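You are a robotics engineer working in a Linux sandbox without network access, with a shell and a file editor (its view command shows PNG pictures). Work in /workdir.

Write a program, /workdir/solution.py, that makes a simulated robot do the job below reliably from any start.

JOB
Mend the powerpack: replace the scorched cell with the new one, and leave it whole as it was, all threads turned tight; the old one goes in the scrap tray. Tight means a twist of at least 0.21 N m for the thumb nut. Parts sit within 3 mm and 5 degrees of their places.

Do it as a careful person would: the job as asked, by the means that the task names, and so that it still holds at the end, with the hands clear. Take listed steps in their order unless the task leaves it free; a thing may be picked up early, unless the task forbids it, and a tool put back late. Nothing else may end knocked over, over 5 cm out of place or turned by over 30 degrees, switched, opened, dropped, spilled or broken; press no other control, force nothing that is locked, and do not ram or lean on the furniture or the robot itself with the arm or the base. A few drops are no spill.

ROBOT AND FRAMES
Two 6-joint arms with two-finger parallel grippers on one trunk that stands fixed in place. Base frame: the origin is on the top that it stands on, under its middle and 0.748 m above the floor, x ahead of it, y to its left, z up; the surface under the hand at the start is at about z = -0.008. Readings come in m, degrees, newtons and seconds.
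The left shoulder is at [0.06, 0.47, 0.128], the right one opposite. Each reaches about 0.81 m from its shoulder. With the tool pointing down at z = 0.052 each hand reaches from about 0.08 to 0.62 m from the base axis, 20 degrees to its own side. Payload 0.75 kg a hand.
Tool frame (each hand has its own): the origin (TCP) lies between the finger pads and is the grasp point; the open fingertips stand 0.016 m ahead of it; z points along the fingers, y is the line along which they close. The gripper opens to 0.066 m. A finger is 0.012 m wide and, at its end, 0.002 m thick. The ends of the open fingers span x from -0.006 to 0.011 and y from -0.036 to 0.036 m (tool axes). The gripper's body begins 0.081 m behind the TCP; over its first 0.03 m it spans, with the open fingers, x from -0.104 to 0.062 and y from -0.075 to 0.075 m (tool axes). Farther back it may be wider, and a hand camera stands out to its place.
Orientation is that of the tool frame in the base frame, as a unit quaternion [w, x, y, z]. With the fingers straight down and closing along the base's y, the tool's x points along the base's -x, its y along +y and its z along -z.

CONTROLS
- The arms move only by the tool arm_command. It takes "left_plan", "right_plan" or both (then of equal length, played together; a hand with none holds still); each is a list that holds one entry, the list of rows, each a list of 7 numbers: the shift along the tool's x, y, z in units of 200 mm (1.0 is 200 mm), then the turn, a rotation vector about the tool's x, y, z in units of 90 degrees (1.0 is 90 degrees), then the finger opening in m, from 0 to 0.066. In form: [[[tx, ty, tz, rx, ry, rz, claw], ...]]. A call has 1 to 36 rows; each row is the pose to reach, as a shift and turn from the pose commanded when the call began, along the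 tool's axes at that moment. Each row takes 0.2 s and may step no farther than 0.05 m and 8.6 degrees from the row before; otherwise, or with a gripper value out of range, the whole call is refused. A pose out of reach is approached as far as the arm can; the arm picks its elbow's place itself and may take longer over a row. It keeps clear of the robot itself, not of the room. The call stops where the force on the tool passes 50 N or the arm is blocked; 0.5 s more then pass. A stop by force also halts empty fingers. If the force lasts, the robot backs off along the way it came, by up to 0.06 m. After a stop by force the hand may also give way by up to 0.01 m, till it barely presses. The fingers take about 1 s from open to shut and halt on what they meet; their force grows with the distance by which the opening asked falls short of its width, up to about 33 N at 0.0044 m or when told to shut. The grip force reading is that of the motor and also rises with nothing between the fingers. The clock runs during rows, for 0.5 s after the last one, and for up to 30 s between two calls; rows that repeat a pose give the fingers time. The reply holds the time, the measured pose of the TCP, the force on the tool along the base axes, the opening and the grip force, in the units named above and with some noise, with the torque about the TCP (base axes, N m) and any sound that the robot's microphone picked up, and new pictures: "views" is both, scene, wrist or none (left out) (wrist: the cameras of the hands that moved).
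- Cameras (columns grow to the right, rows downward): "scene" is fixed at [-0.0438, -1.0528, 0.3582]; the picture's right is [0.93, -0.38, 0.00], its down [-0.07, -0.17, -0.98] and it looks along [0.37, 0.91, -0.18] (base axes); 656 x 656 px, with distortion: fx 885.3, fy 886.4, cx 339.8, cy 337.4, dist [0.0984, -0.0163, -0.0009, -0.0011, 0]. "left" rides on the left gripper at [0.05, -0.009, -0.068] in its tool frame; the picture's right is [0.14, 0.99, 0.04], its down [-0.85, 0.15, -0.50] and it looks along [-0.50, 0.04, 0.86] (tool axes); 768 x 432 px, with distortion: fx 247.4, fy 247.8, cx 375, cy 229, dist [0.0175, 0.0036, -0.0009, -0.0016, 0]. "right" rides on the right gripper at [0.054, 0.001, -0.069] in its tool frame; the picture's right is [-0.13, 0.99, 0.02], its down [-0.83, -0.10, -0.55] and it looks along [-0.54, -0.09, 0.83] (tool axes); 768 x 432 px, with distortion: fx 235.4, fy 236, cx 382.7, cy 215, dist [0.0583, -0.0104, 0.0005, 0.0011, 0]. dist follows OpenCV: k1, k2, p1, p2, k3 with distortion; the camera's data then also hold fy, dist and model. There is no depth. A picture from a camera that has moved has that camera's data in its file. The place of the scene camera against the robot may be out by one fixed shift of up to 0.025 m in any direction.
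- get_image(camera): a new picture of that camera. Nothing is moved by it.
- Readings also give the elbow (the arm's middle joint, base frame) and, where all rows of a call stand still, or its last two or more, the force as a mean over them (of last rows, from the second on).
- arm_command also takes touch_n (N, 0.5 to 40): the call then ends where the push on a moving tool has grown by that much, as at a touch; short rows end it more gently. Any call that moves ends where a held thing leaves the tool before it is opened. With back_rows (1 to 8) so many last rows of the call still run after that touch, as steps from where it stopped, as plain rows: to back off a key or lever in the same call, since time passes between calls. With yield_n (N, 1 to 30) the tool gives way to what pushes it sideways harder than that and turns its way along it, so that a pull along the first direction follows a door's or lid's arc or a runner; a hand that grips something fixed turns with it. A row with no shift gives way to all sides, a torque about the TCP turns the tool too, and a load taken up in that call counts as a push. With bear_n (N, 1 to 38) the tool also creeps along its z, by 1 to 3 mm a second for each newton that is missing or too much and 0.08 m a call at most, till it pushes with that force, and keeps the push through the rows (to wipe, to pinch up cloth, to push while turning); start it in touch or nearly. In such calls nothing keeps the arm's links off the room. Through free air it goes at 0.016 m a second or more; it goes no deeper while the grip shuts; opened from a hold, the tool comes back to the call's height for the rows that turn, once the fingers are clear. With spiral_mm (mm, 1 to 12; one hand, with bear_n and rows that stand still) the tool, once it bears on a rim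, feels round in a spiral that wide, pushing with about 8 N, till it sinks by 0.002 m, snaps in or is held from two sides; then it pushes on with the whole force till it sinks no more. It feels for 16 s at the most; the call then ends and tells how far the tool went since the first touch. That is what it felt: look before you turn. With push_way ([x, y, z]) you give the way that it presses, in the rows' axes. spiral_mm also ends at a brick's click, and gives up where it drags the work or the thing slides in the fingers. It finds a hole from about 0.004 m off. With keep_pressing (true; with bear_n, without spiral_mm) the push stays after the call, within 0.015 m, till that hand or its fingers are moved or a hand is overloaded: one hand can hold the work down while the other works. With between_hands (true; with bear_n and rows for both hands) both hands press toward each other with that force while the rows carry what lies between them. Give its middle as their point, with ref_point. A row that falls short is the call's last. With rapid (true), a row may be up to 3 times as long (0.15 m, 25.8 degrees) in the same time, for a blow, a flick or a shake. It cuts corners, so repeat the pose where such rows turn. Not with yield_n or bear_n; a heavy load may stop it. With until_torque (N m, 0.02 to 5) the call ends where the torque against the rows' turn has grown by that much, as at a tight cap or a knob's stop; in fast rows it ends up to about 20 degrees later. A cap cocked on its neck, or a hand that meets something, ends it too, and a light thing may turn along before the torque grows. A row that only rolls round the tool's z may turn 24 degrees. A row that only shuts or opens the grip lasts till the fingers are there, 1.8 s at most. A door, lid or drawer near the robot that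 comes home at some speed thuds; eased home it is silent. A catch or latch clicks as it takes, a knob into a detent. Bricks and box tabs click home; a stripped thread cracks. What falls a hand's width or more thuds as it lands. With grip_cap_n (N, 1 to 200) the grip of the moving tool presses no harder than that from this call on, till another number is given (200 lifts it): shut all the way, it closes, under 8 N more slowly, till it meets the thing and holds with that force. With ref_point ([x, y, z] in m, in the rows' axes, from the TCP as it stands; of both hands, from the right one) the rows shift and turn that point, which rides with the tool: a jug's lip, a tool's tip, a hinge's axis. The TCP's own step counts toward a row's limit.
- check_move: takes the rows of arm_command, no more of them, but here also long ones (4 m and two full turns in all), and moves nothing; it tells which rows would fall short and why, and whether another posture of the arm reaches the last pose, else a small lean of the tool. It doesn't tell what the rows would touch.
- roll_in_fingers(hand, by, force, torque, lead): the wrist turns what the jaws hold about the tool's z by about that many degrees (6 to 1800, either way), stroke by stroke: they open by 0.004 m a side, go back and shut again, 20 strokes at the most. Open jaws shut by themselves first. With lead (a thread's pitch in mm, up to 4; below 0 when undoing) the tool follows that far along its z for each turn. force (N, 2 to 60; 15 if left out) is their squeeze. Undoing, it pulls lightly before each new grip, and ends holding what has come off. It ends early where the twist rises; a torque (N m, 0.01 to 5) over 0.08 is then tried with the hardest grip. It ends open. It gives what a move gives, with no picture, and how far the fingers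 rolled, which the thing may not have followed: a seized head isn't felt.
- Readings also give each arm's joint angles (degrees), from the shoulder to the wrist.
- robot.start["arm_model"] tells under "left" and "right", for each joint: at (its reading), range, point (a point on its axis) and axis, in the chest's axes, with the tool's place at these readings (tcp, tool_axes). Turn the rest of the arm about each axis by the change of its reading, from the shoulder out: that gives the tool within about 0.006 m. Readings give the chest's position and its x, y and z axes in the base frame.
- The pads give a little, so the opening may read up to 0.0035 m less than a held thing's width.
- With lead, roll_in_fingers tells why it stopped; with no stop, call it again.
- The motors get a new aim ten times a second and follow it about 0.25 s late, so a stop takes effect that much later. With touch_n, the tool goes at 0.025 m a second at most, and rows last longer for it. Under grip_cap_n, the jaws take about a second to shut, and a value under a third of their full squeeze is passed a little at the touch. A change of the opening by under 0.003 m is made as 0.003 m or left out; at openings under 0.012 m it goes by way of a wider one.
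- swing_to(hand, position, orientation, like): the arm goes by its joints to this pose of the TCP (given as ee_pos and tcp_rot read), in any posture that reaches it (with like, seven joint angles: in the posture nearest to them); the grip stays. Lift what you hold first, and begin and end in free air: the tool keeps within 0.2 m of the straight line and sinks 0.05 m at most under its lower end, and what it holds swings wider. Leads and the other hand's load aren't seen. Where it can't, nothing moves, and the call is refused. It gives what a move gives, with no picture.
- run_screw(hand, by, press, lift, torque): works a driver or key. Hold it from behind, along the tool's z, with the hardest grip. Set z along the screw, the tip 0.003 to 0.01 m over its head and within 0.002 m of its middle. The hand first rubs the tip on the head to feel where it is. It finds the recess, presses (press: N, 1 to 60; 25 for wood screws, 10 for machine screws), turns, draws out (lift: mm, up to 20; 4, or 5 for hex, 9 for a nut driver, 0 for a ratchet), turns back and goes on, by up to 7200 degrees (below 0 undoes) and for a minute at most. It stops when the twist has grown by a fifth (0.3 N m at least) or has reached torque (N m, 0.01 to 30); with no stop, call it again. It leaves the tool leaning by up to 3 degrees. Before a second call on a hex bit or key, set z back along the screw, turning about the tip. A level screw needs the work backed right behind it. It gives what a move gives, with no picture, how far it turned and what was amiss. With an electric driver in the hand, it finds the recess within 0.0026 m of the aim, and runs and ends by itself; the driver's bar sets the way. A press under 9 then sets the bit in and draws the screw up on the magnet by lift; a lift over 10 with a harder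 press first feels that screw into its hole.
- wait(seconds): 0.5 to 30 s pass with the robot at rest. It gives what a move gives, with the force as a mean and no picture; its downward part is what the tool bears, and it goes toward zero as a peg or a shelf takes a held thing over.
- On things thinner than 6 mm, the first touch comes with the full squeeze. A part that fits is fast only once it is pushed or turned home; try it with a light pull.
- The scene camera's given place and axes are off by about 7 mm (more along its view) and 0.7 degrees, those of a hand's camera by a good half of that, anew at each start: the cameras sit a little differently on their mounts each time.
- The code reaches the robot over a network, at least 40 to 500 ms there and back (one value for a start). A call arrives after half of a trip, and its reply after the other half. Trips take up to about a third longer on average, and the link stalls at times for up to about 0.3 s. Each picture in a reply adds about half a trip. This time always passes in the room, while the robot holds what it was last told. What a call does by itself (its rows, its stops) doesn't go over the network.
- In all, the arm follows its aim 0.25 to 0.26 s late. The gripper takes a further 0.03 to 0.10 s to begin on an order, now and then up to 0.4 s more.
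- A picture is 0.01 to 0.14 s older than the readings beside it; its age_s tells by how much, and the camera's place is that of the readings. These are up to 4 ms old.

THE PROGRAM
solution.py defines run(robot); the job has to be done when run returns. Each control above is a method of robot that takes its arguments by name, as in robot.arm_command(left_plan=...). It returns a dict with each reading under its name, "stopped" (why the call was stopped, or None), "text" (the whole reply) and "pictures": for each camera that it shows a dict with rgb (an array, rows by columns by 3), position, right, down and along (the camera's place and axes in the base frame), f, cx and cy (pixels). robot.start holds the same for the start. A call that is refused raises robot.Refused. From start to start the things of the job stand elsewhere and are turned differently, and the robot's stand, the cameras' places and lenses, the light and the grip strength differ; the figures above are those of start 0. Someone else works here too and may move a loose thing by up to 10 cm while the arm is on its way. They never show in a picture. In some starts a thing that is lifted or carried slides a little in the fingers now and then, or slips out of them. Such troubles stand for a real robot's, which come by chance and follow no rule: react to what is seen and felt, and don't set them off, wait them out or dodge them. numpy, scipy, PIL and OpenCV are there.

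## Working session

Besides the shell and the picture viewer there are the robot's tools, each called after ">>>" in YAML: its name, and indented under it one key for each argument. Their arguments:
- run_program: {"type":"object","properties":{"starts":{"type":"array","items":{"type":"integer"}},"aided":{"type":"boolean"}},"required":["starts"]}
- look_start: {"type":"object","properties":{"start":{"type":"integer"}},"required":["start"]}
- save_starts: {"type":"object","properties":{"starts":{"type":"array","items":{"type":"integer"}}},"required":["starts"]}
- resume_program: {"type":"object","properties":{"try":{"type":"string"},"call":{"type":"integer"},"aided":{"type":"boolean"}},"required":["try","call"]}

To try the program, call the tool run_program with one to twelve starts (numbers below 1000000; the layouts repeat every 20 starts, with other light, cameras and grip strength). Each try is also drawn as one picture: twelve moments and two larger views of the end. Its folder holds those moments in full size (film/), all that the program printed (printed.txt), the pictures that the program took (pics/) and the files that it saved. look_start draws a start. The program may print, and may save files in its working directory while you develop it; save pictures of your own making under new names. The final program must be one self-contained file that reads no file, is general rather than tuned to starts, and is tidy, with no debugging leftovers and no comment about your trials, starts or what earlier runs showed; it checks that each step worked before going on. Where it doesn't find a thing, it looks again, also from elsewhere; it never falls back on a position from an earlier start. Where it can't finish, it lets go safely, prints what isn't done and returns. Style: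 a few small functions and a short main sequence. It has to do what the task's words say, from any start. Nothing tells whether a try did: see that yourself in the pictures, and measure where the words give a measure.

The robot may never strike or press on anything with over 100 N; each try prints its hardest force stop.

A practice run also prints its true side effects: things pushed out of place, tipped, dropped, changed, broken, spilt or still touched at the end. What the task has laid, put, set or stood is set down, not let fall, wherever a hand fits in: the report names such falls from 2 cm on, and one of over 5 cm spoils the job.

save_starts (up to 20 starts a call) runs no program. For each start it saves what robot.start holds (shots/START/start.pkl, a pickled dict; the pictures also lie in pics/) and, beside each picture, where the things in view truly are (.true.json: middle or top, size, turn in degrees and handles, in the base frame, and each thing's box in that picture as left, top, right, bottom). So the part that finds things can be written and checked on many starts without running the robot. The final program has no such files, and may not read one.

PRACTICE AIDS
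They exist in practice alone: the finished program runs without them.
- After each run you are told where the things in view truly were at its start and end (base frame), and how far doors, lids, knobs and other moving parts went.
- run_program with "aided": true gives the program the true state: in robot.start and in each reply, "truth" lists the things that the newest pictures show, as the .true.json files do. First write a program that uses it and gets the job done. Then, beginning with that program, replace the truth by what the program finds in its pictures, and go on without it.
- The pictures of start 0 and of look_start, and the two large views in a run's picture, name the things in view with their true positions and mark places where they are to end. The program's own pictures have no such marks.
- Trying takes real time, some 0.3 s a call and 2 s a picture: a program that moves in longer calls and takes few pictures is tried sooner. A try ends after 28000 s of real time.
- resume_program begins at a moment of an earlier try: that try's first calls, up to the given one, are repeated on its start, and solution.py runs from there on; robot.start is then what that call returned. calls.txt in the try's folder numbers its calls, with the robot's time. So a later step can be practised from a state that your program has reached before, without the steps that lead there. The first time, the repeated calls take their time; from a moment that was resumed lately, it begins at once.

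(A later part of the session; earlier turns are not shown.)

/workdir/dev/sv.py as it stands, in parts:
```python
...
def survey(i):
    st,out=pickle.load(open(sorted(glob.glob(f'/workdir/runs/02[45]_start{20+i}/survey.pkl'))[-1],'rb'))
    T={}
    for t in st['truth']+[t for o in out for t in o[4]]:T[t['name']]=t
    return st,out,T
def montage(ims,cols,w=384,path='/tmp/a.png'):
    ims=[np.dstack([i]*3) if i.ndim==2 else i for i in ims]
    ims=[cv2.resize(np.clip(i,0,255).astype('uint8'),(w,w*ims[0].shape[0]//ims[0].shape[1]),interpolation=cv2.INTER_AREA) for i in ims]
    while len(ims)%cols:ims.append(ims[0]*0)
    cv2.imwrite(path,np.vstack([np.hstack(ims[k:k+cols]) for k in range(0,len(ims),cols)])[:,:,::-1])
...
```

```bash
cd /workdir && cat solution.py | head -80; echo ------; cat dev/t4.py; echo ------; cat dev/rec.py; echo -----; cat dev/sv.py dev/t1.py; cat dev/log.sh
```

```text
import sys; sys.path.insert(0,'/workdir/dev')
from mend import *
from rec import *
def run(robot):
    R=Rec(robot);log=R.log
    arms=[Arm(R,s,R.start) for s in('right','left')];out=[]
    for a in arms:
        a.anchor(a.q)
        a.follow([a.solve(down(a.out(a.inward*a.bearing(a.hand[:3,3]),.3,.32),a.bearing(a.hand[:3,3]))),a.solve(down(a.out(0,.25,.3)))],.035)
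    for a in arms:
        for turn in np.radians([-5,15,35,55,75]):
            G=down(a.out(turn,.36,.32),a.inward*(turn+np.pi/2),-12*DEG)
            a.follow([a.solve(G)],.035);v=a.look();out.append((a.side,v.q,v.gap,v.picture,R.last['truth']));log(gap_between(G,a.hand)/np.repeat([MM,DEG],3),a.q/DEG)
        a.follow([a.solve(down(a.out(0,.25,.3)))],.035)
    pickle.dump((R.start,out),open('survey.pkl','wb'))
------
from t1 import *
import time,sys
GRID=lattice(np.arange(-.15,.8,.01),np.arange(-.75,.75,.01));ims=[];S={}
for i in range(20):
    arms,V,T=views_of(i);pack=Pack();t0=time.time()
    for side in('left','right'):
        a=arms[side];W=[v for v in V if v.arm is a];m=a.mount;a.gap=W[0].blinds[0] and .066;place_camera(a,W[0])
        for v in W:
            sc,G=sight(a,pack,v)
            if sc:
                if side=='left' and len(a.sightings)==1:pack.T=G
                r=adjust(a,pack,side=='left')
        print(i,side,len(a.sightings),twist(a.mount@inv(m))[:3]/MM,'rms',r[20:].std().round(2),a.errors[:6]/DEG,a.errors[9:12]/MM)
        for v in W:v.T=a.camera(v.q);v.blinds[0].T=a.true(v.q)
    tb=T['powerpack base'];print('   pack',(pack.T[:3,3]-np.r_[tb['centre'][:2],tb['foot_top_z'][0]])/MM,round(pack.size/tb['size'][0]*.22,3),time.time()-t0)
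    H=np.full(len(GRID),.4)
    for v in V:
        for z in np.arange(0,.3,.015):
            k=np.nonzero(H>z)[0];P=np.c_[GRID[k],np.full(len(k),z+pack.T[2,3])]
            ok=v.read(v.bare,P)>.9;ok[ok]=v.shows(P[ok]);H[k[ok]]=z
    ims.append(cv2.resize(cv2.applyColorMap((H.reshape(95,150)[::-1,::-1]/.4*255).astype('uint8'),cv2.COLORMAP_TURBO)[:,:,::-1],None,fx=4,fy=4,interpolation=0))
montage(ims,4,500)
------
"""dev only: records calls and replies"""
import pickle, numpy as np, time
np.set_printoptions(precision=2,suppress=True,linewidth=200)
class Rec:
    def __init__(s,robot):
        s.r=robot;s.start=robot.start;s.Refused=robot.Refused;s.n=0;s.npic=0;s.f=open('calls.pkl','wb');s.truth={};s.logf=open('log.txt','w');s.last=robot.start;s.t=0
    def log(s,*a):
        print(f'[{s.n} p{s.npic}]',*a,file=s.logf,flush=True)
    def __getattr__(s,name):
        def call(**k):
            s.n+=1
            try: r=getattr(s.r,name)(**k)
            except s.Refused as e:
                s.log('REFUSED',name,e);raise
            if r.get('pictures'):s.npic+=1
            s.last=r;s.t=r.get('time_s',s.t)
            pickle.dump((s.n,s.npic,name,k,{a:b for a,b in r.items() if a!='pictures'}),s.f);s.f.flush()
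            extra=[l for l in r['text'].split('\n') if not l.startswith(('left_','right_','chest','time_s','left joints','right joints','taken'))]
            extra=[l for l in extra if not l.startswith("stops so far")]
            if r.get("stopped") or (extra and name!='check_move'):s.log(name,'STOP' if r.get('stopped') else '',' | '.join(extra) or r.get('stopped'))
            return r
        return call
-----
import glob,pickle,cv2,numpy as np
np.set_printoptions(precision=3,suppress=True,linewidth=190)
def survey(i):
    st,out=pickle.load(open(sorted(glob.glob(f'/workdir/runs/02[45]_start{20+i}/survey.pkl'))[-1],'rb'))
    T={}
    for t in st['truth']+[t for o in out for t in o[4]]:T[t['name']]=t
    return st,out,T
def montage(ims,cols,w=384,path='/tmp/a.png'):
    ims=[np.dstack([i]*3) if i.ndim==2 else i for i in ims]
    ims=[cv2.resize(np.clip(i,0,255).astype('uint8'),(w,w*ims[0].shape[0]//ims[0].shape[1]),interpolation=cv2.INTER_AREA) for i in ims]
    while len(ims)%cols:ims.append(ims[0]*0)
    cv2.imwrite(path,np.vstack([np.hstack(ims[k:k+cols]) for k in range(0,len(ims),cols)])[:,:,::-1])
def draw(im,v,b,col=(0,255,0),others=()):
    p,_=b.outline(v.eye,3/v.focal[0]);p=b.world(p);p=p[v.shows(p,[b,*others])]
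    for x,y in v.project(p):im[int(round(y)),int(round(x))]=col;im[int(round(y))+1,int(round(x))]=col
from sv import *
from mend import *
def views_of(i):
    st,out,T=survey(i);arms={s:Arm(None,s,st) for s in('left','right')};V=[]
    for side,q,gap,pic,_ in out:
        a=arms[side];v=View(pic,a.camera(q),[Body('fingers',a.true(q),pieces=fingers(gap)[0])]);v.q=q;v.arm=a;V.append(v)
    return arms,V,T
if __name__=='__main__':
    ims=[]
    for i in range(20):
        arms,V,T=views_of(i)
        for side,k in(('right',2),('left',8)):
            a=arms[side];g=np.array([a.out(t,r,0) for t in np.radians(range(-10,60,3)) for r in np.arange(.22,.45,.02)])
            c=np.median(np.vstack([sample(v.rgb,v.project(g[v.shows(g)])[None])[0] for v in V if v.arm is a and v.shows(g).any()]),0)
            L=np.log((cv2.GaussianBlur(V[k].rgb,(0,0),1.2)+5)/(c+5));d=norm(L-L.mean(2,keepdims=True),axis=2)
            own=norm(np.log(c+5)-np.log(c+5).mean())
            print(i,side,c.round(),round(own,2),end='; ')
            if side=='left':print()
            m=np.dstack([d<.04,d<.07,d<.1])*255.;m[L.mean(2)<-.6]*=.3;ims.append(m)
    montage(ims,6,320)
cat /workdir/runs/$1*/log.txt | sed -E 's/([0-9]\.[0-9]{4})[0-9]+/\1/g; s/ +/ /g; s/\[ /[/g; s/, / /g' | cut -c1-${2:-250}
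```

```bash
cd /workdir && cat dev/exp15.py; echo -------; cat dev/exp20.py
```

```text
import sys; sys.path.insert(0,'/workdir/dev')
from mend import *
from rec import *
SEAT=dict(bar=75,pad=83,board=93,hood=10,handle=109)
TIP=dict(bar=0,pad=0,board=-1,hood=76,handle=15,nut=2,cell=46)
HOLE=dict(bar=0,pad=0,board=0,hood=96,handle=0,nut=0,cell=0)
WIDE=dict(bar=36,pad=36,board=40,hood=56,handle=24,nut=27,cell=18)
def run(robot):
    R=Rec(robot);log=R.log
    st,err,mount,pack=pickle.load(open('/workdir/runs/008_start0/state.pkl','rb'))
    a=Arm(R,'left',st);a.errors=err;a.mount=mount;a.note(R.wait(seconds=.5));a.anchor(a.q)
    views=[];table=pack.T[2,3];U=np.repeat([MM,DEG],3)
    def look():
        v=a.look();views.append((R.npic,v.picture,v.T,a.hand,a.gap,R.last['truth']));pickle.dump(views,open('views.pkl','wb'));return v
    def tr(*n): return [(t['name'][-5:],t['centre'],t['yaw'],t['tilt']) for t in R.last['truth'] if any(k in t['name'] for k in n)]
    def go(G,z=.2):
        up=lambda T:flat(z=max(0,z-T[2,3]))@T
        a.follow(a.line(a.hand,up(a.hand))+[a.solve(up(G))]+a.line(up(G),G))
    def vant(c,yaw,d):
        G=down((0,0,0),yaw);G[:3,3]=c-G[:3,:3]@(np.array([.05,0,-.07])+d*np.array([-.4,0,.92]));return G
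    def facing(T):b=a.bearing(T[:3,3]);return b+wrap(yaw_of(T)-b,np.pi)
    def poise(claw):
        mid=a.aim.copy();mid[1]=(a.q+.55*a.droop(a.q))[1];a.play([mid]*3,[a.claw,claw,claw])
    on=[];base=Body('base',flat(.3555,.1225,table,-80*DEG),pack.size)
    def seebase():
        go(vant(base.world((0,0,.11)),facing(base.T),.2));v=look()
        p=Body('p',base.T,base.size,SHAPES['base']+[x for n in on for x in moved(SHAPES[n],flat(z=SEAT[n]*MM))])
        s=v.best_fit(p,around(p.T,4*MM));base.T=p.T
        s2=v.fit(base,[p],slack=np.r_[1,1,.05,.02,.02,.5]*U,reaches=(3,2));log('base',round(s,2),round(s2,2),twist(base.T)/U,twist(inv(p.T)@base.T)/U,tr('base',*on[-1:]))
        base.T=level(base.T@flat(z=.12))@flat(z=-.12)
    def take(b,yaw=None):
        k=b.kind;yaw=facing(b.T) if yaw is None else yaw
        go(vant(b.world((0,0,TIP[k]*MM+.01)),yaw,.2 if k in SEAT else .14));v=look();s=v.best_fit(b,around(b.T,3*MM) if k in SEAT else [b.T],reaches=(9,5,3,2) if k in SEAT else (4,3,2));log(k,round(s,2),twist(b.T)/U)
        b.T=level(b.T@flat(z=HOLE[k]*MM))@flat(z=-HOLE[k]*MM)
        G=down(b.world((0,0,(TIP[k]+15.5)*MM)),facing(b.T) if k in SEAT else yaw)
        if k!='nut':G=G@flat(-.002)
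        a.claw=min(OPEN,(WIDE[k]+14)*MM);a.follow([a.hover(G,.035)]);a.settle(G);a.dip(G,beyond=.3*DEG);poise(0)
        b.held=inv(a.hand)@b.T;v=look();s=v.fit(b,slack=np.r_[1,3,1,1,1,2]*U,reaches=(9,5,3,2))
        log(' grip',a.gap,gap_between(G,a.hand)/U,'fit',round(s,2),twist(inv(a.hand@b.held)@b.T)/U);b.held=inv(a.hand)@b.T
    def fit_on(b,home,entry,z):
        k=b.kind
        if k in SEAT and (home@inv(b.held))[:2,0]@(home[:2,3]-a.shoulder[:2])>0:home=home@flat(yaw=np.pi)
        H=home@inv(b.held);G=flat(z=entry)@H;pt=carry(b.held,(0,0,HOLE[k]*MM))
        go(flat(z=z)@G,G[2,3]+z)
        if z>.03:a.slide(flat(z=.02)@G)
        a.follow([a.hover(G,.012)]);v=look();b.T=a.hand@b.held;s=v.fit(b,slack=np.r_[1,3,1,1,1,2]*U);log(' held',round(s,2),twist(inv(a.hand@b.held)@b.T)/U,tr(k,'base'))
        n=R.n;ok=a.settle(G,pt);log(' settled',ok,R.n-n,gap_between(G@pose(pt),a.hand@pose(pt))/U)
        a.dip(G,pt,beyond=1.2*DEG);log(' dipped',gap_between(G@pose(pt),a.hand@pose(pt))/U);look()
        for i in range(3):
            if a.hand[2,3]<G[2,3]-.004:break
            J=a.forward(a.q)[1][[0,1,5],3:]
            a.play([a.aim+np.r_[0,0,0,np.linalg.solve(J,min(1,t/10,(35-t)/10)*np.array([.005*np.cos(t*1.),.005*np.sin(t*1.),2.5*DEG*np.sin(t*.62)]))] for t in range(36)])
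            log(' wiggled',gap_between(G@pose(pt),a.hand@pose(pt))/U)
        else:raise Trouble('miss')
        a.slide(flat(z=-.002)@H,pace=.008);log(' home',gap_between(H,a.hand)/U)
        poise(min(OPEN,(WIDE[k]+10)*MM));a.slide(flat(z=.05)@H);a.claw=OPEN
    on+=['bar','pad']
    for k,T in(('board',flat(.194,.15,table,-92*DEG)),('hood',flat(.356,.578,table,0)),('handle',flat(.354,.5,table,0))):
        a.claw=OPEN;seebase();b=Body(k,T,base.size)
        for i in range(3):
            a.claw=OPEN;take(b)
            if a.slide(flat(z=.12)@a.hand) and a.gap>.01:break
            a.claw=OPEN;a.slide(flat(z=.2-a.hand[2,3])@a.hand);look();t=tr(k)[0];log('again',t);b.T=flat(*t[1][:2],table,t[2]*DEG)
        fit_on(b,base.T@flat(z=SEAT[k]*MM),(129-SEAT[k]-HOLE[k])*MM,.03+HOLE[k]*MM);on.append(k)
    seebase()
    for e,T in((-1,flat(.357,.419,table,-167*DEG)),):
        b=Body('nut',T,base.size);take(b,wrap(yaw_of(T)+22.5*DEG,45*DEG))
        home=base.world((.088*e,0,.129));pt=b.held[:3,3]
        G=down(home,a.bearing(home)+158*DEG)@pose(-pt);go(flat(z=.03)@G);a.follow([a.hover(G,.01)]);log(a.settle(G,pt));look();log(tr('nut','base'))
        a.dip(G,pt,beyond=1.2*DEG);log(' dipped',gap_between(G@pose(pt),a.hand@pose(pt))/U);look();log(tr('nut'))
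        start=a.aim.copy();r6=np.eye(6)[5]*a.inward;span=315*DEG
        for k in range(9):
            start[1]=a.q[1]+.5*DEG
            ok=a.play([start]*3+[start+r6*x for x in np.linspace(0,span,15 if k<6 else 32)[1:]]+[start+r6*span],[a.claw]+[0]*35,**({} if k<6 else dict(until_torque=.15)))
            log(k,ok,gap_between(G,a.hand)[:3]/MM,a.gap,(a.aim-a.q)/DEG,a.reply['left_wrist_torque'],a.q[5]/DEG)
            if not ok:break
            mid=start.copy();mid[1]=a.q[1]+a.droop(a.q)[1]*.55
            a.play([mid+r6*span]*3+[mid+r6*x for x in np.linspace(span,0,15)[1:]],[0,0]+[.036]*15)
            v=look();b.T=flat(*home[:2],home[2]-.007-.000875*k,yaw_of(a.hand@b.held));log(v.fit(b,reaches=(5,3,2)),twist(inv(base.T)@b.T)/U,tr('nut','base'))
        look();log(tr('nut','base'))
-------
import sys; sys.path.insert(0,'/workdir/dev')
from mend import *
from rec import *
SEAT=dict(bar=75,pad=83,board=93,hood=10,handle=109)
TIP=dict(bar=0,pad=0,board=-1,hood=76,handle=15,nut=2,cell=46)
HOLE=dict(bar=0,pad=0,board=0,hood=96,handle=0,nut=0,cell=0)
WIDE=dict(bar=36,pad=36,board=40,hood=56,handle=24,nut=27,cell=18)
def run(robot):
    R=Rec(robot);log=R.log
    st,err,mount,pack=pickle.load(open('/workdir/runs/008_start0/state.pkl','rb'))
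    a=Arm(R,'left',st);a.errors=err;a.mount=mount;a.note(R.wait(seconds=.5));a.claw=0;a.anchor(a.q)
    views=[];table=pack.T[2,3];U=np.repeat([MM,DEG],3)
    def look():
        v=a.look();views.append((R.npic,v.picture,v.T,a.hand,a.gap,R.last['truth']));pickle.dump(views,open('views.pkl','wb'));return v
    def tr(*n): return [(t['name'][-5:],t['centre'],t['yaw'],t['tilt']) for t in R.last['truth'] if any(k in t['name'] for k in n)]
    def go(G,z=.2):
        up=lambda T:flat(z=max(0,z-T[2,3]))@T
        a.follow(a.line(a.hand,up(a.hand))+[a.solve(up(G))]+a.line(up(G),G))
    def vant(c,yaw,d):
        G=down((0,0,0),yaw);G[:3,3]=c-G[:3,:3]@(np.array([.05,0,-.07])+d*np.array([-.4,0,.92]));return G
    def facing(T):b=a.bearing(T[:3,3]);return b+wrap(yaw_of(T)-b,np.pi)
    def poise(claw):
        mid=a.aim.copy();mid[1]=(a.q+.55*a.droop(a.q))[1];a.play([mid]*3,[a.claw,claw,claw])
    on=[];base=Body('base',flat(.3555,.1225,table,-80*DEG),pack.size)
    def seebase():
        go(vant(base.world((0,0,.11)),facing(base.T),.2));v=look()
        p=Body('p',base.T,base.size,SHAPES['base']+[x for n in on for x in moved(SHAPES[n],flat(z=SEAT[n]*MM))])
        s=v.best_fit(p,around(p.T,4*MM));base.T=p.T
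        s2=v.fit(base,[p],slack=np.r_[1,1,.05,.02,.02,.5]*U,reaches=(3,2));log('base',round(s,2),round(s2,2),twist(base.T)/U,twist(inv(p.T)@base.T)/U,tr('base',*on[-1:]))
        base.T=level(base.T@flat(z=.12))@flat(z=-.12)
    def take(b,yaw=None):
        k=b.kind;yaw=facing(b.T) if yaw is None else yaw
        go(vant(b.world((0,0,TIP[k]*MM+.01)),yaw,.2 if k in SEAT else .14));v=look();s=v.best_fit(b,around(b.T,3*MM) if k in SEAT else [b.T],reaches=(9,5,3,2) if k in SEAT else (4,3,2));log(k,round(s,2),twist(b.T)/U)
        b.T=level(b.T@flat(z=HOLE[k]*MM))@flat(z=-HOLE[k]*MM)
        G=down(b.world((0,0,(TIP[k]+15.5)*MM)),facing(b.T) if k in SEAT else yaw)
        if k!='nut':G=G@flat(-.002)
        a.claw=min(OPEN,(WIDE[k]+14)*MM);a.follow([a.hover(G,.035)]);a.settle(G);a.dip(G,beyond=.3*DEG);poise(0)
        b.held=inv(a.hand)@b.T;v=look();s=v.fit(b,slack=np.r_[1,3,1,1,1,2]*U,reaches=(9,5,3,2))
        log(' grip',a.gap,gap_between(G,a.hand)/U,'fit',round(s,2),twist(inv(a.hand@b.held)@b.T)/U);b.held=inv(a.hand)@b.T
    def fit_on(b,home,entry,z):
        k=b.kind
        if k in SEAT and (home@inv(b.held))[:2,0]@(home[:2,3]-a.shoulder[:2])>0:home=home@flat(yaw=np.pi)
        H=home@inv(b.held);G=flat(z=entry)@H;pt=carry(b.held,(0,0,HOLE[k]*MM))
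        go(flat(z=z)@G,G[2,3]+z)
        if z>.03:a.slide(flat(z=.02)@G)
        a.follow([a.hover(G,.012)]);v=look();b.T=a.hand@b.held;s=v.fit(b,slack=np.r_[1,3,1,1,1,2]*U);log(' held',round(s,2),twist(inv(a.hand@b.held)@b.T)/U,tr(k,'base'))
        n=R.n;ok=a.settle(G,pt);log(' settled',ok,R.n-n,gap_between(G@pose(pt),a.hand@pose(pt))/U)
        a.dip(G,pt,beyond=1.2*DEG);log(' dipped',gap_between(G@pose(pt),a.hand@pose(pt))/U);look()
        for i in range(3):
            if a.hand[2,3]<G[2,3]-.004:break
            J=a.forward(a.q)[1][[0,1,5],3:]
            a.play([a.aim+np.r_[0,0,0,np.linalg.solve(J,min(1,t/10,(35-t)/10)*np.array([.005*np.cos(t*1.),.005*np.sin(t*1.),2.5*DEG*np.sin(t*.62)]))] for t in range(36)])
            log(' wiggled',gap_between(G@pose(pt),a.hand@pose(pt))/U)
        else:raise Trouble('miss')
        a.slide(flat(z=-.002)@H,pace=.008);log(' home',gap_between(H,a.hand)/U)
        poise(min(OPEN,(WIDE[k]+10)*MM));a.slide(flat(z=.05)@H);a.claw=OPEN
    base.T=flat(.3562,.1231,table,-80.4*DEG);on+=['hood','handle'];e=-1
    b=Body('nut',flat(*carry(a.hand,[-.001,0,.0195]),-42*DEG),base.size);b.held=inv(a.hand)@b.T
    def up(h):
        t=a.q+a.droop(a.q);t[1]-=h/.39;a.play(list(np.linspace(a.q,t,10)))
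    for trial,roll in enumerate((158,100,30,-40,-110,158)):
        up(.04);home=base.world((.088*e,0,.1295));pt=b.held[:3,3]
        G=down(home,a.bearing(home)+roll*DEG)@pose(-pt);a.follow([a.hover(G,.04)]);v=look()
        b.T=a.hand@b.held;s0=v.fit(b,slack=np.r_[1,1,1,2,2,4]*U,reaches=(5,3,2));b.held=inv(a.hand)@b.T;pt=b.held[:3,3]
        p=Body('p',base.T,base.size,SHAPES['base']+[x for n in on for x in moved(SHAPES[n],flat(z=SEAT[n]*MM))]);s1=v.best_fit(p,around(p.T,3*MM),[b]);base.T=p.T
        t=Body('s',p.T@flat(.088*e,0,.1295),base.size,[prism(ring(2.85),-12,-1)]);s2=v.fit(t,[b],slack=np.r_[2,2,.05,.05,.05,.05]*U,reaches=(5,3,2))
        log('see',np.array([s0,s1,s2]),pt/MM,tilt_of(b.held@pose(turn=(np.pi,0,0)))/DEG,t.T[:3,3]/MM,p.local(t.T[:3,3])/MM)
        G=down(t.T[:3,3],a.bearing(home)+roll*DEG)@pose(-pt);err=lambda:gap_between(G@pose(pt),a.hand@pose(pt))/U
        a.dip(flat(z=.008)@G,pt);n=R.n;a.settle(G,pt);a.dip(G,pt,beyond=2.3*DEG);log(' dip',R.n-n,err(),(a.aim-a.q)/DEG)
        for i in range(3):
            if err()[2]<-2.5:break
            J=a.forward(a.q)[1][[0,1,5],3:];mid=a.q+np.r_[0,2*DEG,-.15*DEG,np.linalg.solve(J,np.r_[-err()[:2]*MM,0])]
            a.play([mid+np.r_[0,0,0,np.cos(t*.6),np.sin(t*.6),0]*DEG*(.7+.35*i) for t in range(12)]+[mid]);log('  wig',err(),(a.aim-a.q)/DEG)
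        if err()[2]<-2.5:a.dip(flat(z=-.007)@G,pt,beyond=.5*DEG);log('   in',err())
    start=a.poised();r6=np.eye(6)[5]*a.inward;span=315*DEG
    for k in range(9):
        start[1]=a.q[1]+.5*DEG
        ok=a.play([start]*3+[start+r6*x for x in np.linspace(0,span,15 if k<6 else 32)[1:]]+[start+r6*span],[a.claw]+[0]*35,**({} if k<6 else dict(until_torque=.15)))
        log(k,ok,err()[:3],a.gap,(a.aim-a.q)/DEG,a.reply['left_wrist_torque'],a.q[5]/DEG)
        if not ok:break
        mid=start.copy();mid[1]=a.poised()[1]
        a.play([mid+r6*span]*3+[mid+r6*x for x in np.linspace(span,0,15)[1:]],[0,0]+[.036]*15)
        v=look();b.T=flat(*t.T[:2,3],home[2]-.0075-.000875*k,yaw_of(a.hand@b.held));log(v.fit(b,reaches=(5,3,2)),twist(inv(base.T)@b.T)/U,tr('nut','base')[:2])
    look();log(tr('nut','base'))
```

View /workdir/start0/pics/000_scene.png

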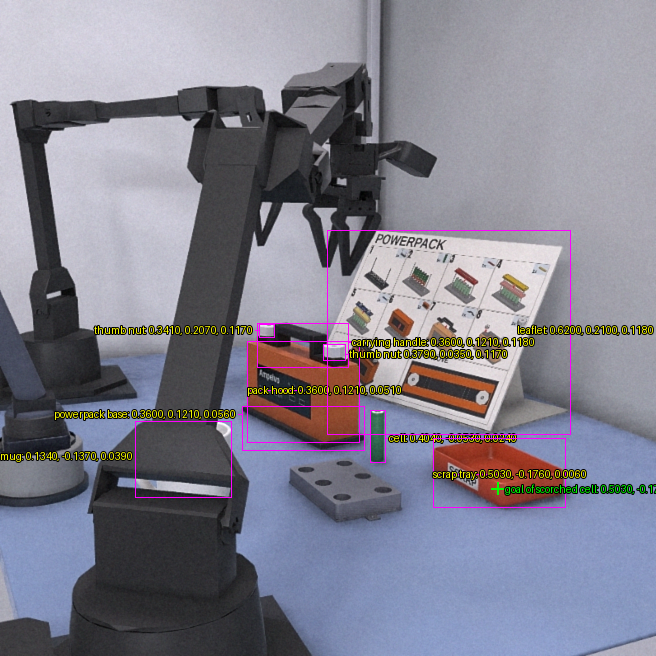

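```bash
cd /workdir/dev && cat > /tmp/l.py <<'E'
from sv import *
for i in range(20):
    st,out,T=survey(i)
    s=f'{i:2d} '
    for n in ('powerpack base','cell','scrap tray','leaflet','mug'):
        if n in T:
            t=T[n];c=np.array(t['centre']);s+=f"{n[-4:]} {c[0]:.2f},{c[1]:.2f} y{t['yaw']:.0f}"+(f" L{np.hypot(c[0]-.06,c[1]-.47):.2f} R{np.hypot(c[0]-.06,c[1]+.47):.2f}" if n not in('leaflet','mug') else '')+' | '
    print(s)
print(T.keys());print(T['leaflet']);print(st['arm_model']['left']['range'])
E
PYTHONPATH=. python /tmp/l.py; cat ../runs/012_start0/solution.py 2>/dev/null | head -80; ls ../runs/012_start0
```

```text
import sys; sys.path.insert(0,'/workdir/dev')
from mend import *
from rec import *
def moved(pieces,T):
    out=[]
    for pl,e in pieces:
        e=e.copy();e[:,:3]=carry(T,e[:,:3]);e[:,3:6]=carry(T,e[:,3:6])
        out.append((None if pl is None else np.c_[pl[:,:3],pl[:,3]+pl[:,:3]@T[:3,3]],e))
    return out
PACK=SHAPES['base'][:1]+moved(SHAPES['hood'][:1],flat(z=.01))+moved(SHAPES['handle'],flat(z=.109))+[prism(ring(14.1,88*e),117.5,134.5) for e in ENDS]+[mark(ring(3,88*e),134.5) for e in ENDS]
def calib(a,pack,obs,W0):
    sig=np.r_[np.array([2,1,1.5,3,3,3])*DEG,[3*MM]*3,[1.5*MM]*3,[.3*DEG]*3,[.001]*3,.01,.003]
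    def res(x):
        a.errors=x[:15];W=flat(*x[15:18])@W0@flat(yaw=x[18]);s=np.exp(x[19]);R=[]
        for q,M,su in obs:
            M=M.copy();M[:3,3]*=s/su
            R.append(twist(flat(z=-.1)@inv(W)@a.camera(q)@M@flat(z=.1)))
        pack.T,pack.size=W,s
        return np.array(R)
    x=least_squares(lambda x:np.r_[(res(x)/np.repeat([.5*MM,.25*DEG],3)).ravel(),x/sig],np.zeros(20),x_scale=sig).x
    return res(x),x
def run(robot):
    R=Rec(robot);log=R.log
    st,err,mount,pack=pickle.load(open('/workdir/runs/008_start0/state.pkl','rb'))
    a=Arm(R,'left',st);a.errors=err;a.mount=mount;a.note(R.wait(seconds=.5));a.claw=.036;a.anchor(a.q)
    views=[]
    def look():
        v=a.look();views.append((R.npic,v.picture,v.T,a.hand,a.gap,R.last['truth']));pickle.dump(views,open('views.pkl','wb'));return v
    def tr(*n): return [(t['name'],t['centre'],t['yaw'],t['tilt']) for t in R.last['truth'] if any(k in t['name'] for k in n)]
    for e,spot in((1,(.41,.42)),):
        nut=Body('nut',pack.T@flat(.088*e,0,.117),pack.size)
        p=nut.world((0,0,.02));be=a.bearing(p)-148*DEG
        v=look()
        s=v.best_fit(nut,[nut.T@flat(yaw=k*15*DEG) for k in range(3)]);log('nut',s,twist(nut.T))
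        G=down(nut.world((0,0,.017)),be+wrap(yaw_of(nut.T)+22.5*DEG-be,45*DEG))
        a.follow([a.hover(G,.05)]);a.follow([a.hover(G,.025)]);log(gap_between(G,a.hand),a.settle(G),gap_between(G,a.hand));a.dip(G);log('dip',gap_between(G,a.hand),a.q/DEG)
        start=a.aim.copy();start[1]=a.q[1];r6=np.eye(6)[5]*-a.inward;span=315*DEG if abs(start[5]+r6[5]*315*DEG)<170*DEG else 270*DEG
        for k in range(18):
            z=a.hand[2,3];start[1]=a.q[1]
            mid=start+a.droop(a.q)*.55;pull=start+a.droop(a.q)*.7
            a.play([mid,mid,pull]+[pull+r6*x for x in np.linspace(0,span,15)[1:]]+[pull+r6*span],[a.claw]+[0]*17)
            log(k,'rose',round((a.hand[2,3]-z)*1000,1),'gap',a.gap,(a.aim-a.q)/DEG)
            if k==8:break
            mid[1]=a.q[1]+a.droop(a.q)[1]*.55
            a.play([mid+r6*span]*3+[mid+r6*x for x in np.linspace(span,0,15)[1:]],[0,0]+[.036]*15)
            if k>3:look();log(tr('nut','base'))
        a.follow([a.hover(a.hand,.05)]);look();log(tr('nut'))
        G=down((*spot,pack.T[2,3]+.019),a.bearing(spot));a.follow([a.solve(flat(z=.17)@G)]);a.slide(flat(z=.015)@G);a.dip(G,beyond=1*DEG);log(gap_between(G,a.hand));a.set_claw(.04);a.slide(flat(z=.2)@G);look();log(tr('nut'))
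    y0=yaw_of(pack.T);y0=a.bearing(pack.T[:3,3])+wrap(y0-a.bearing(pack.T[:3,3]),np.pi)
    def tour(z):
        c=pack.world((0,0,z));be=a.bearing(c)
        for yaw,lean,d in((0,0,.24),(90,10,.22),(90,-15,.22),(-90,-15,.22),(-90,20,.22)):
            G=down((0,0,0),y0+yaw*DEG,lean*DEG);G[:3,3]=c-G[:3,:3]@(np.array([.05,0,-.07])+d*np.array([-.25,0,.97]))
            q=a.joints(G)
            if q is None:continue
            a.claw=OPEN;a.follow([q]);look()
        log(R.last['truth'])
    for name,z,op,lift,spot in(('handle',.141,.045,.05,(.36,.50)),('hood',.100,.066,.145,(.36,.58))):
        G=down(pack.world((0,0,z)),y0);a.claw=op
        a.follow([a.solve(flat(z=.07)@G)]);look()
        a.follow([a.hover(G,.03)]);log(name,gap_between(G,a.hand),a.settle(G),gap_between(G,a.hand));a.dip(G);log('dip',gap_between(G,a.hand));look()
        a.set_claw(0);log('gap',a.gap,gap_between(G,a.hand));look()
        a.slide(flat(z=lift)@a.hand,pace=.008);log('lifted',a.gap,gap_between(G,a.hand));look();log(tr(name,'base'))
        P=down((*spot,G[2,3]-(.109 if name=='handle' else .01)),0)
        H=P.copy();H[2,3]=a.hand[2,3];a.follow([a.solve(H)]);a.slide(flat(z=.015)@P);a.dip(P,beyond=1*DEG);log(gap_between(P,a.hand));look();a.set_claw(op);a.slide(flat(z=.21-P[2,3])@P);look();log(tr(name))
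        tour(.1 if name=='handle' else .08)
calls.pkl
calls.txt
film
film.png
log.txt
pics
printed.txt
solution.py
views.pklTraceback (most recent call last):
  File "/tmp/l.py", line 1, in <module>
    from sv import *
  File "/workdir/dev/sv.py", line 1, in <module>
    import glob,pickle,cv2,numpy as np
ModuleNotFoundError: No module named 'cv2'
```

```bash
cd /workdir/dev && cat > /tmp/m.py <<'E'
from sv import *
ims=[]
for i in range(20):
    st,out,T=survey(i)
    im=np.full((400,600,3),255,'uint8')
    P=lambda x,y:(int(300-y*400),int(360-x*400))
    for sy in(.47,-.47):
        for r in(.1,.26,.45,.54):cv2.circle(im,P(.06,sy),int(r*400),(200,200,200),1)
    cv2.circle(im,P(0,0),24,(0,0,0),1)
    for n,c in (('powerpack base',(255,120,0)),('cell',(0,160,0)),('scrap tray',(255,0,0)),('leaflet',(0,0,255)),('mug',(120,0,120))):
        if n in T:
            t=T[n];a=np.radians(t['yaw']);R=np.array([[np.cos(a),-np.sin(a)],[np.sin(a),np.cos(a)]])
            q=(np.array([(1,1),(-1,1),(-1,-1),(1,-1)])*np.array(t['size'][:2])/2)@R.T+t['centre'][:2]
            cv2.polylines(im,[np.array([P(*p) for p in q])],True,c,2)
    cv2.putText(im,str(i),(5,30),0,1,(0,0,0),2);im[0]=0;im[:,0]=0
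    ims.append(im)
montage(ims,4,480)
E
PYTHONPATH=. python /tmp/m.py
```

```text
Traceback (most recent call last):
  File "/tmp/m.py", line 1, in <module>
    from sv import *
  File "/workdir/dev/sv.py", line 1, in <module>
    import glob,pickle,cv2,numpy as np
ModuleNotFoundError: No module named 'cv2'
```

View /tmp/a.png

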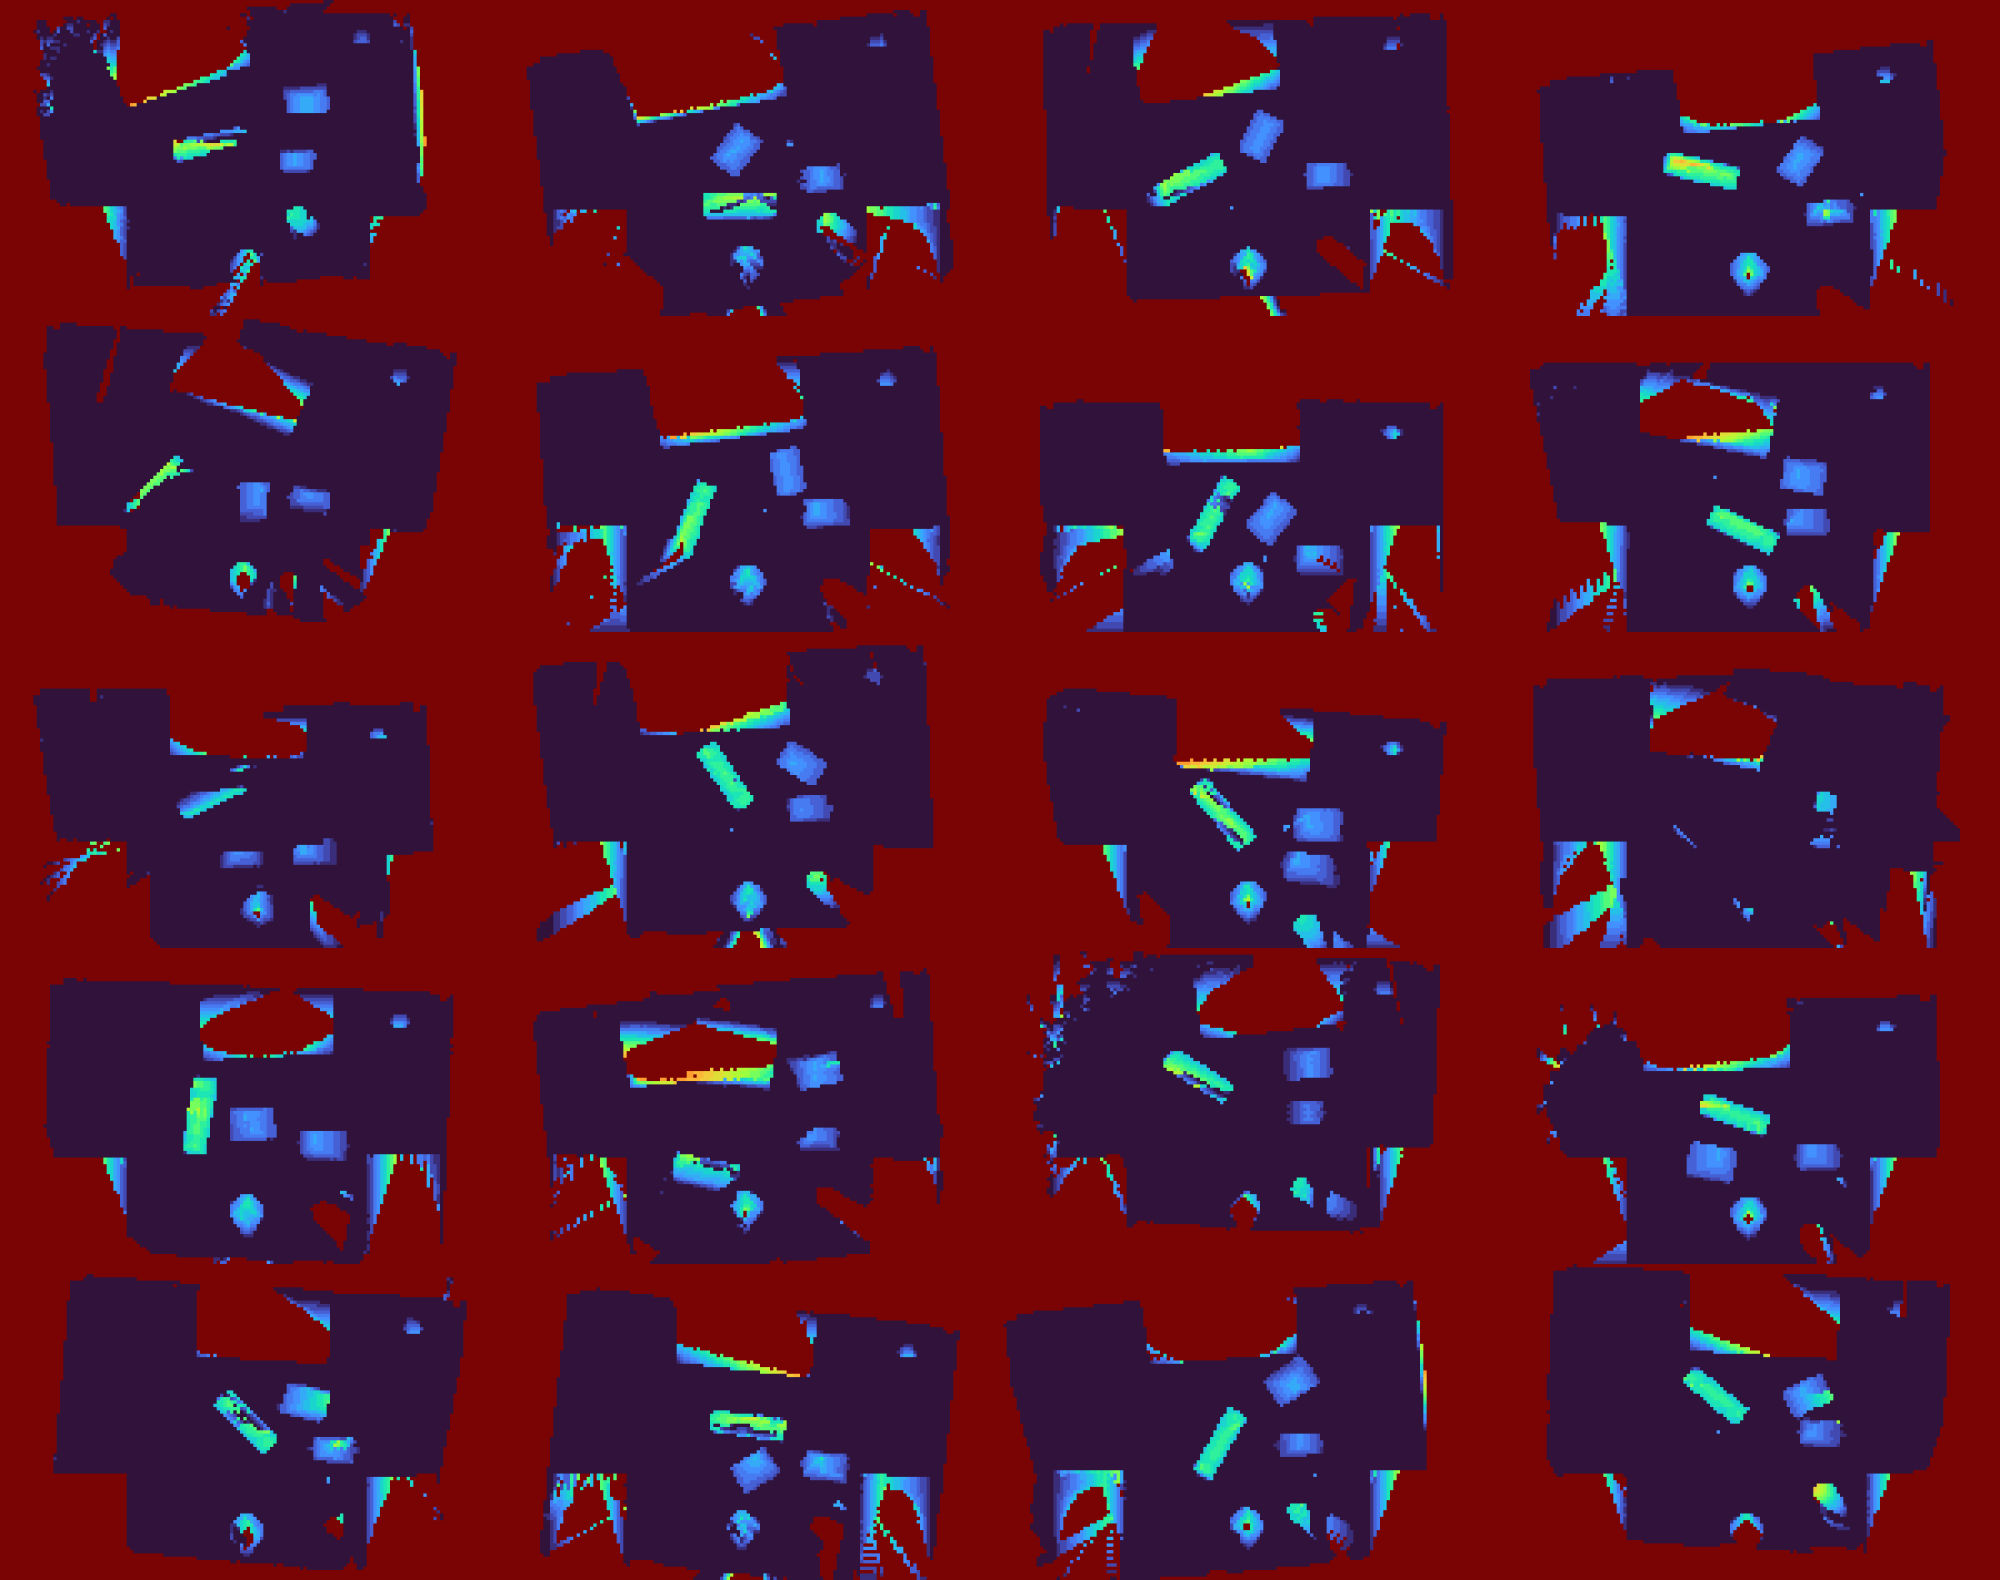

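```bash
cd /workdir/dev && cp /tmp/l.py l.py && python l.py
```

```text
 0 base 0.36,0.12 y-78 L0.46 R0.66 | cell 0.40,-0.05 y66 L0.63 R0.54 | tray 0.50,-0.18 y-84 L0.78 R0.53 | flet 0.62,0.21 y-72 | mug 0.13,-0.14 y141 | 
 1 base 0.18,0.02 y-90 L0.47 R0.50 | cell 0.35,-0.13 y-136 L0.67 R0.45 | tray 0.34,0.03 y-36 L0.52 R0.57 | flet 0.56,0.12 y-80 | mug 0.10,-0.24 y159 | 
 2 base 0.26,0.17 y-61 L0.36 R0.67 | cell 0.17,0.05 y-28 L0.44 R0.53 | tray 0.39,-0.04 y-27 L0.60 R0.54 | flet 0.60,0.12 y-83 | mug 0.04,-0.24 y-134 | 
 3 base 0.29,0.14 y-103 L0.41 R0.65 | cell 0.22,-0.34 y164 L0.82 R0.21 | tray 0.32,-0.15 y146 L0.68 R0.41 | flet 0.52,0.00 y-84 | mug -0.10,-0.23 y162 | 
 4 base 0.28,0.26 y-46 L0.30 R0.76 | cell 0.30,0.12 y135 L0.42 R0.63 | tray 0.23,-0.03 y1 L0.52 R0.47 | flet 0.56,0.02 y-111 | mug -0.02,-0.13 y163 | 
 5 base 0.19,0.16 y-20 L0.33 R0.65 | cell 0.22,-0.06 y176 L0.55 R0.44 | tray 0.33,-0.12 y12 L0.64 R0.45 | flet 0.53,0.06 y-82 | mug -0.03,-0.23 y143 | 
 6 base 0.20,0.10 y-30 L0.40 R0.59 | cell 0.06,-0.05 y154 L0.52 R0.42 | tray 0.18,-0.07 y141 L0.56 R0.42 | flet 0.44,0.05 y-89 | mug -0.13,-0.24 y-141 | 
 7 base 0.16,0.02 y-114 L0.46 R0.50 | cell 0.32,0.11 y-150 L0.44 R0.63 | tray 0.32,-0.16 y-97 L0.68 R0.41 | flet 0.50,0.13 y-101 | mug -0.05,-0.19 y-112 | 
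 8 base 0.31,0.10 y-65 L0.45 R0.62 | cell 0.20,-0.23 y117 L0.71 R0.28 | tray 0.14,0.04 y92 L0.44 R0.52 | flet 0.51,0.03 y-92 | mug -0.05,-0.17 y-179 | 
 9 base 0.36,0.07 y-145 L0.50 R0.62 | cell 0.20,0.05 y156 L0.45 R0.54 | tray 0.40,-0.16 y-121 L0.71 R0.47 | flet 0.60,0.11 y-87 | mug 0.04,-0.21 y-131 | 
10 base 0.25,0.07 y-140 L0.44 R0.58 | cell 0.21,-0.12 y169 L0.60 R0.38 | tray 0.22,-0.21 y-92 L0.70 R0.30 | flet 0.47,0.01 y-97 | mug -0.10,-0.17 y-175 | 
11 base 0.17,0.13 y-126 L0.36 R0.61 | cell 0.24,-0.13 y9 L0.63 R0.38 | tray 0.30,-0.23 y-91 L0.74 R0.34 | flet 0.48,0.10 y-101 | mug -0.08,-0.21 y-164 | 
12 base 0.29,0.14 y-10 L0.41 R0.65 | cell 0.05,-0.29 y-134 L0.77 R0.18 | tray 0.27,-0.02 y93 L0.53 R0.49 | flet 0.56,-0.07 y-88 | mug -0.02,-0.23 y-170 | 
13 base 0.13,0.12 y-102 L0.36 R0.59 | cell 0.14,-0.07 y95 L0.55 R0.41 | tray 0.41,-0.20 y-74 L0.76 R0.44 | flet 0.46,0.14 y-94 | mug 0.04,-0.24 y-113 | 
14 base 0.40,0.13 y-124 L0.48 R0.69 | cell 0.11,0.01 y-130 L0.47 R0.48 | tray 0.43,-0.19 y-88 L0.75 R0.46 | flet 0.62,-0.08 y-85 | mug 0.04,-0.18 y-148 | 
15 base 0.30,0.04 y-110 L0.49 R0.56 | cell 0.10,-0.27 y-74 L0.74 R0.20 | tray 0.16,0.11 y-100 L0.37 R0.59 | flet 0.53,0.10 y-89 | mug -0.08,-0.19 y-167 | 
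16 base 0.33,0.00 y-135 L0.54 R0.54 | cell 0.16,-0.24 y-138 L0.72 R0.25 | tray 0.39,-0.18 y-103 L0.72 R0.44 | flet 0.60,-0.05 y-93 | mug 0.01,-0.26 y-175 | 
17 base 0.32,-0.01 y-98 L0.54 R0.53 | cell 0.07,-0.29 y7 L0.76 R0.18 | tray 0.18,-0.03 y123 L0.51 R0.46 | flet 0.58,-0.00 y-96 | mug -0.02,-0.24 y174 | 
18 base 0.24,0.08 y-30 L0.43 R0.58 | cell 0.15,-0.20 y156 L0.67 R0.28 | tray 0.42,-0.13 y-58 L0.70 R0.49 | flet 0.59,0.08 y-87 | mug 0.02,-0.16 y-138 | 
19 base 0.41,0.09 y-130 L0.51 R0.66 | cell 0.29,0.09 y145 L0.45 R0.60 | tray 0.40,-0.19 y-65 L0.74 R0.44 | flet 0.62,-0.06 y-94 | mug 0.10,-0.23 y149 | 
dict_keys(['powerpack base', 'cell', 'pack hood', 'carrying handle', 'thumb nut', 'pack scrap', 'scrap tray', 'leaflet', 'mug'])
{'name': 'leaflet', 'centre': [0.624, -0.061, 0.14], 'size': [0.443, 0.203, 0.28], 'yaw': -94.0, 'tilt': 0, 'foot_top_z': [0.0, 0.28]}
[[-175.0, 175.0], [-104.0, 70.0], [0.0, 0.0], [2.0, 178.0], [-175.0, 175.0], [-105.0, 126.0], [-175.0, 175.0]]
```

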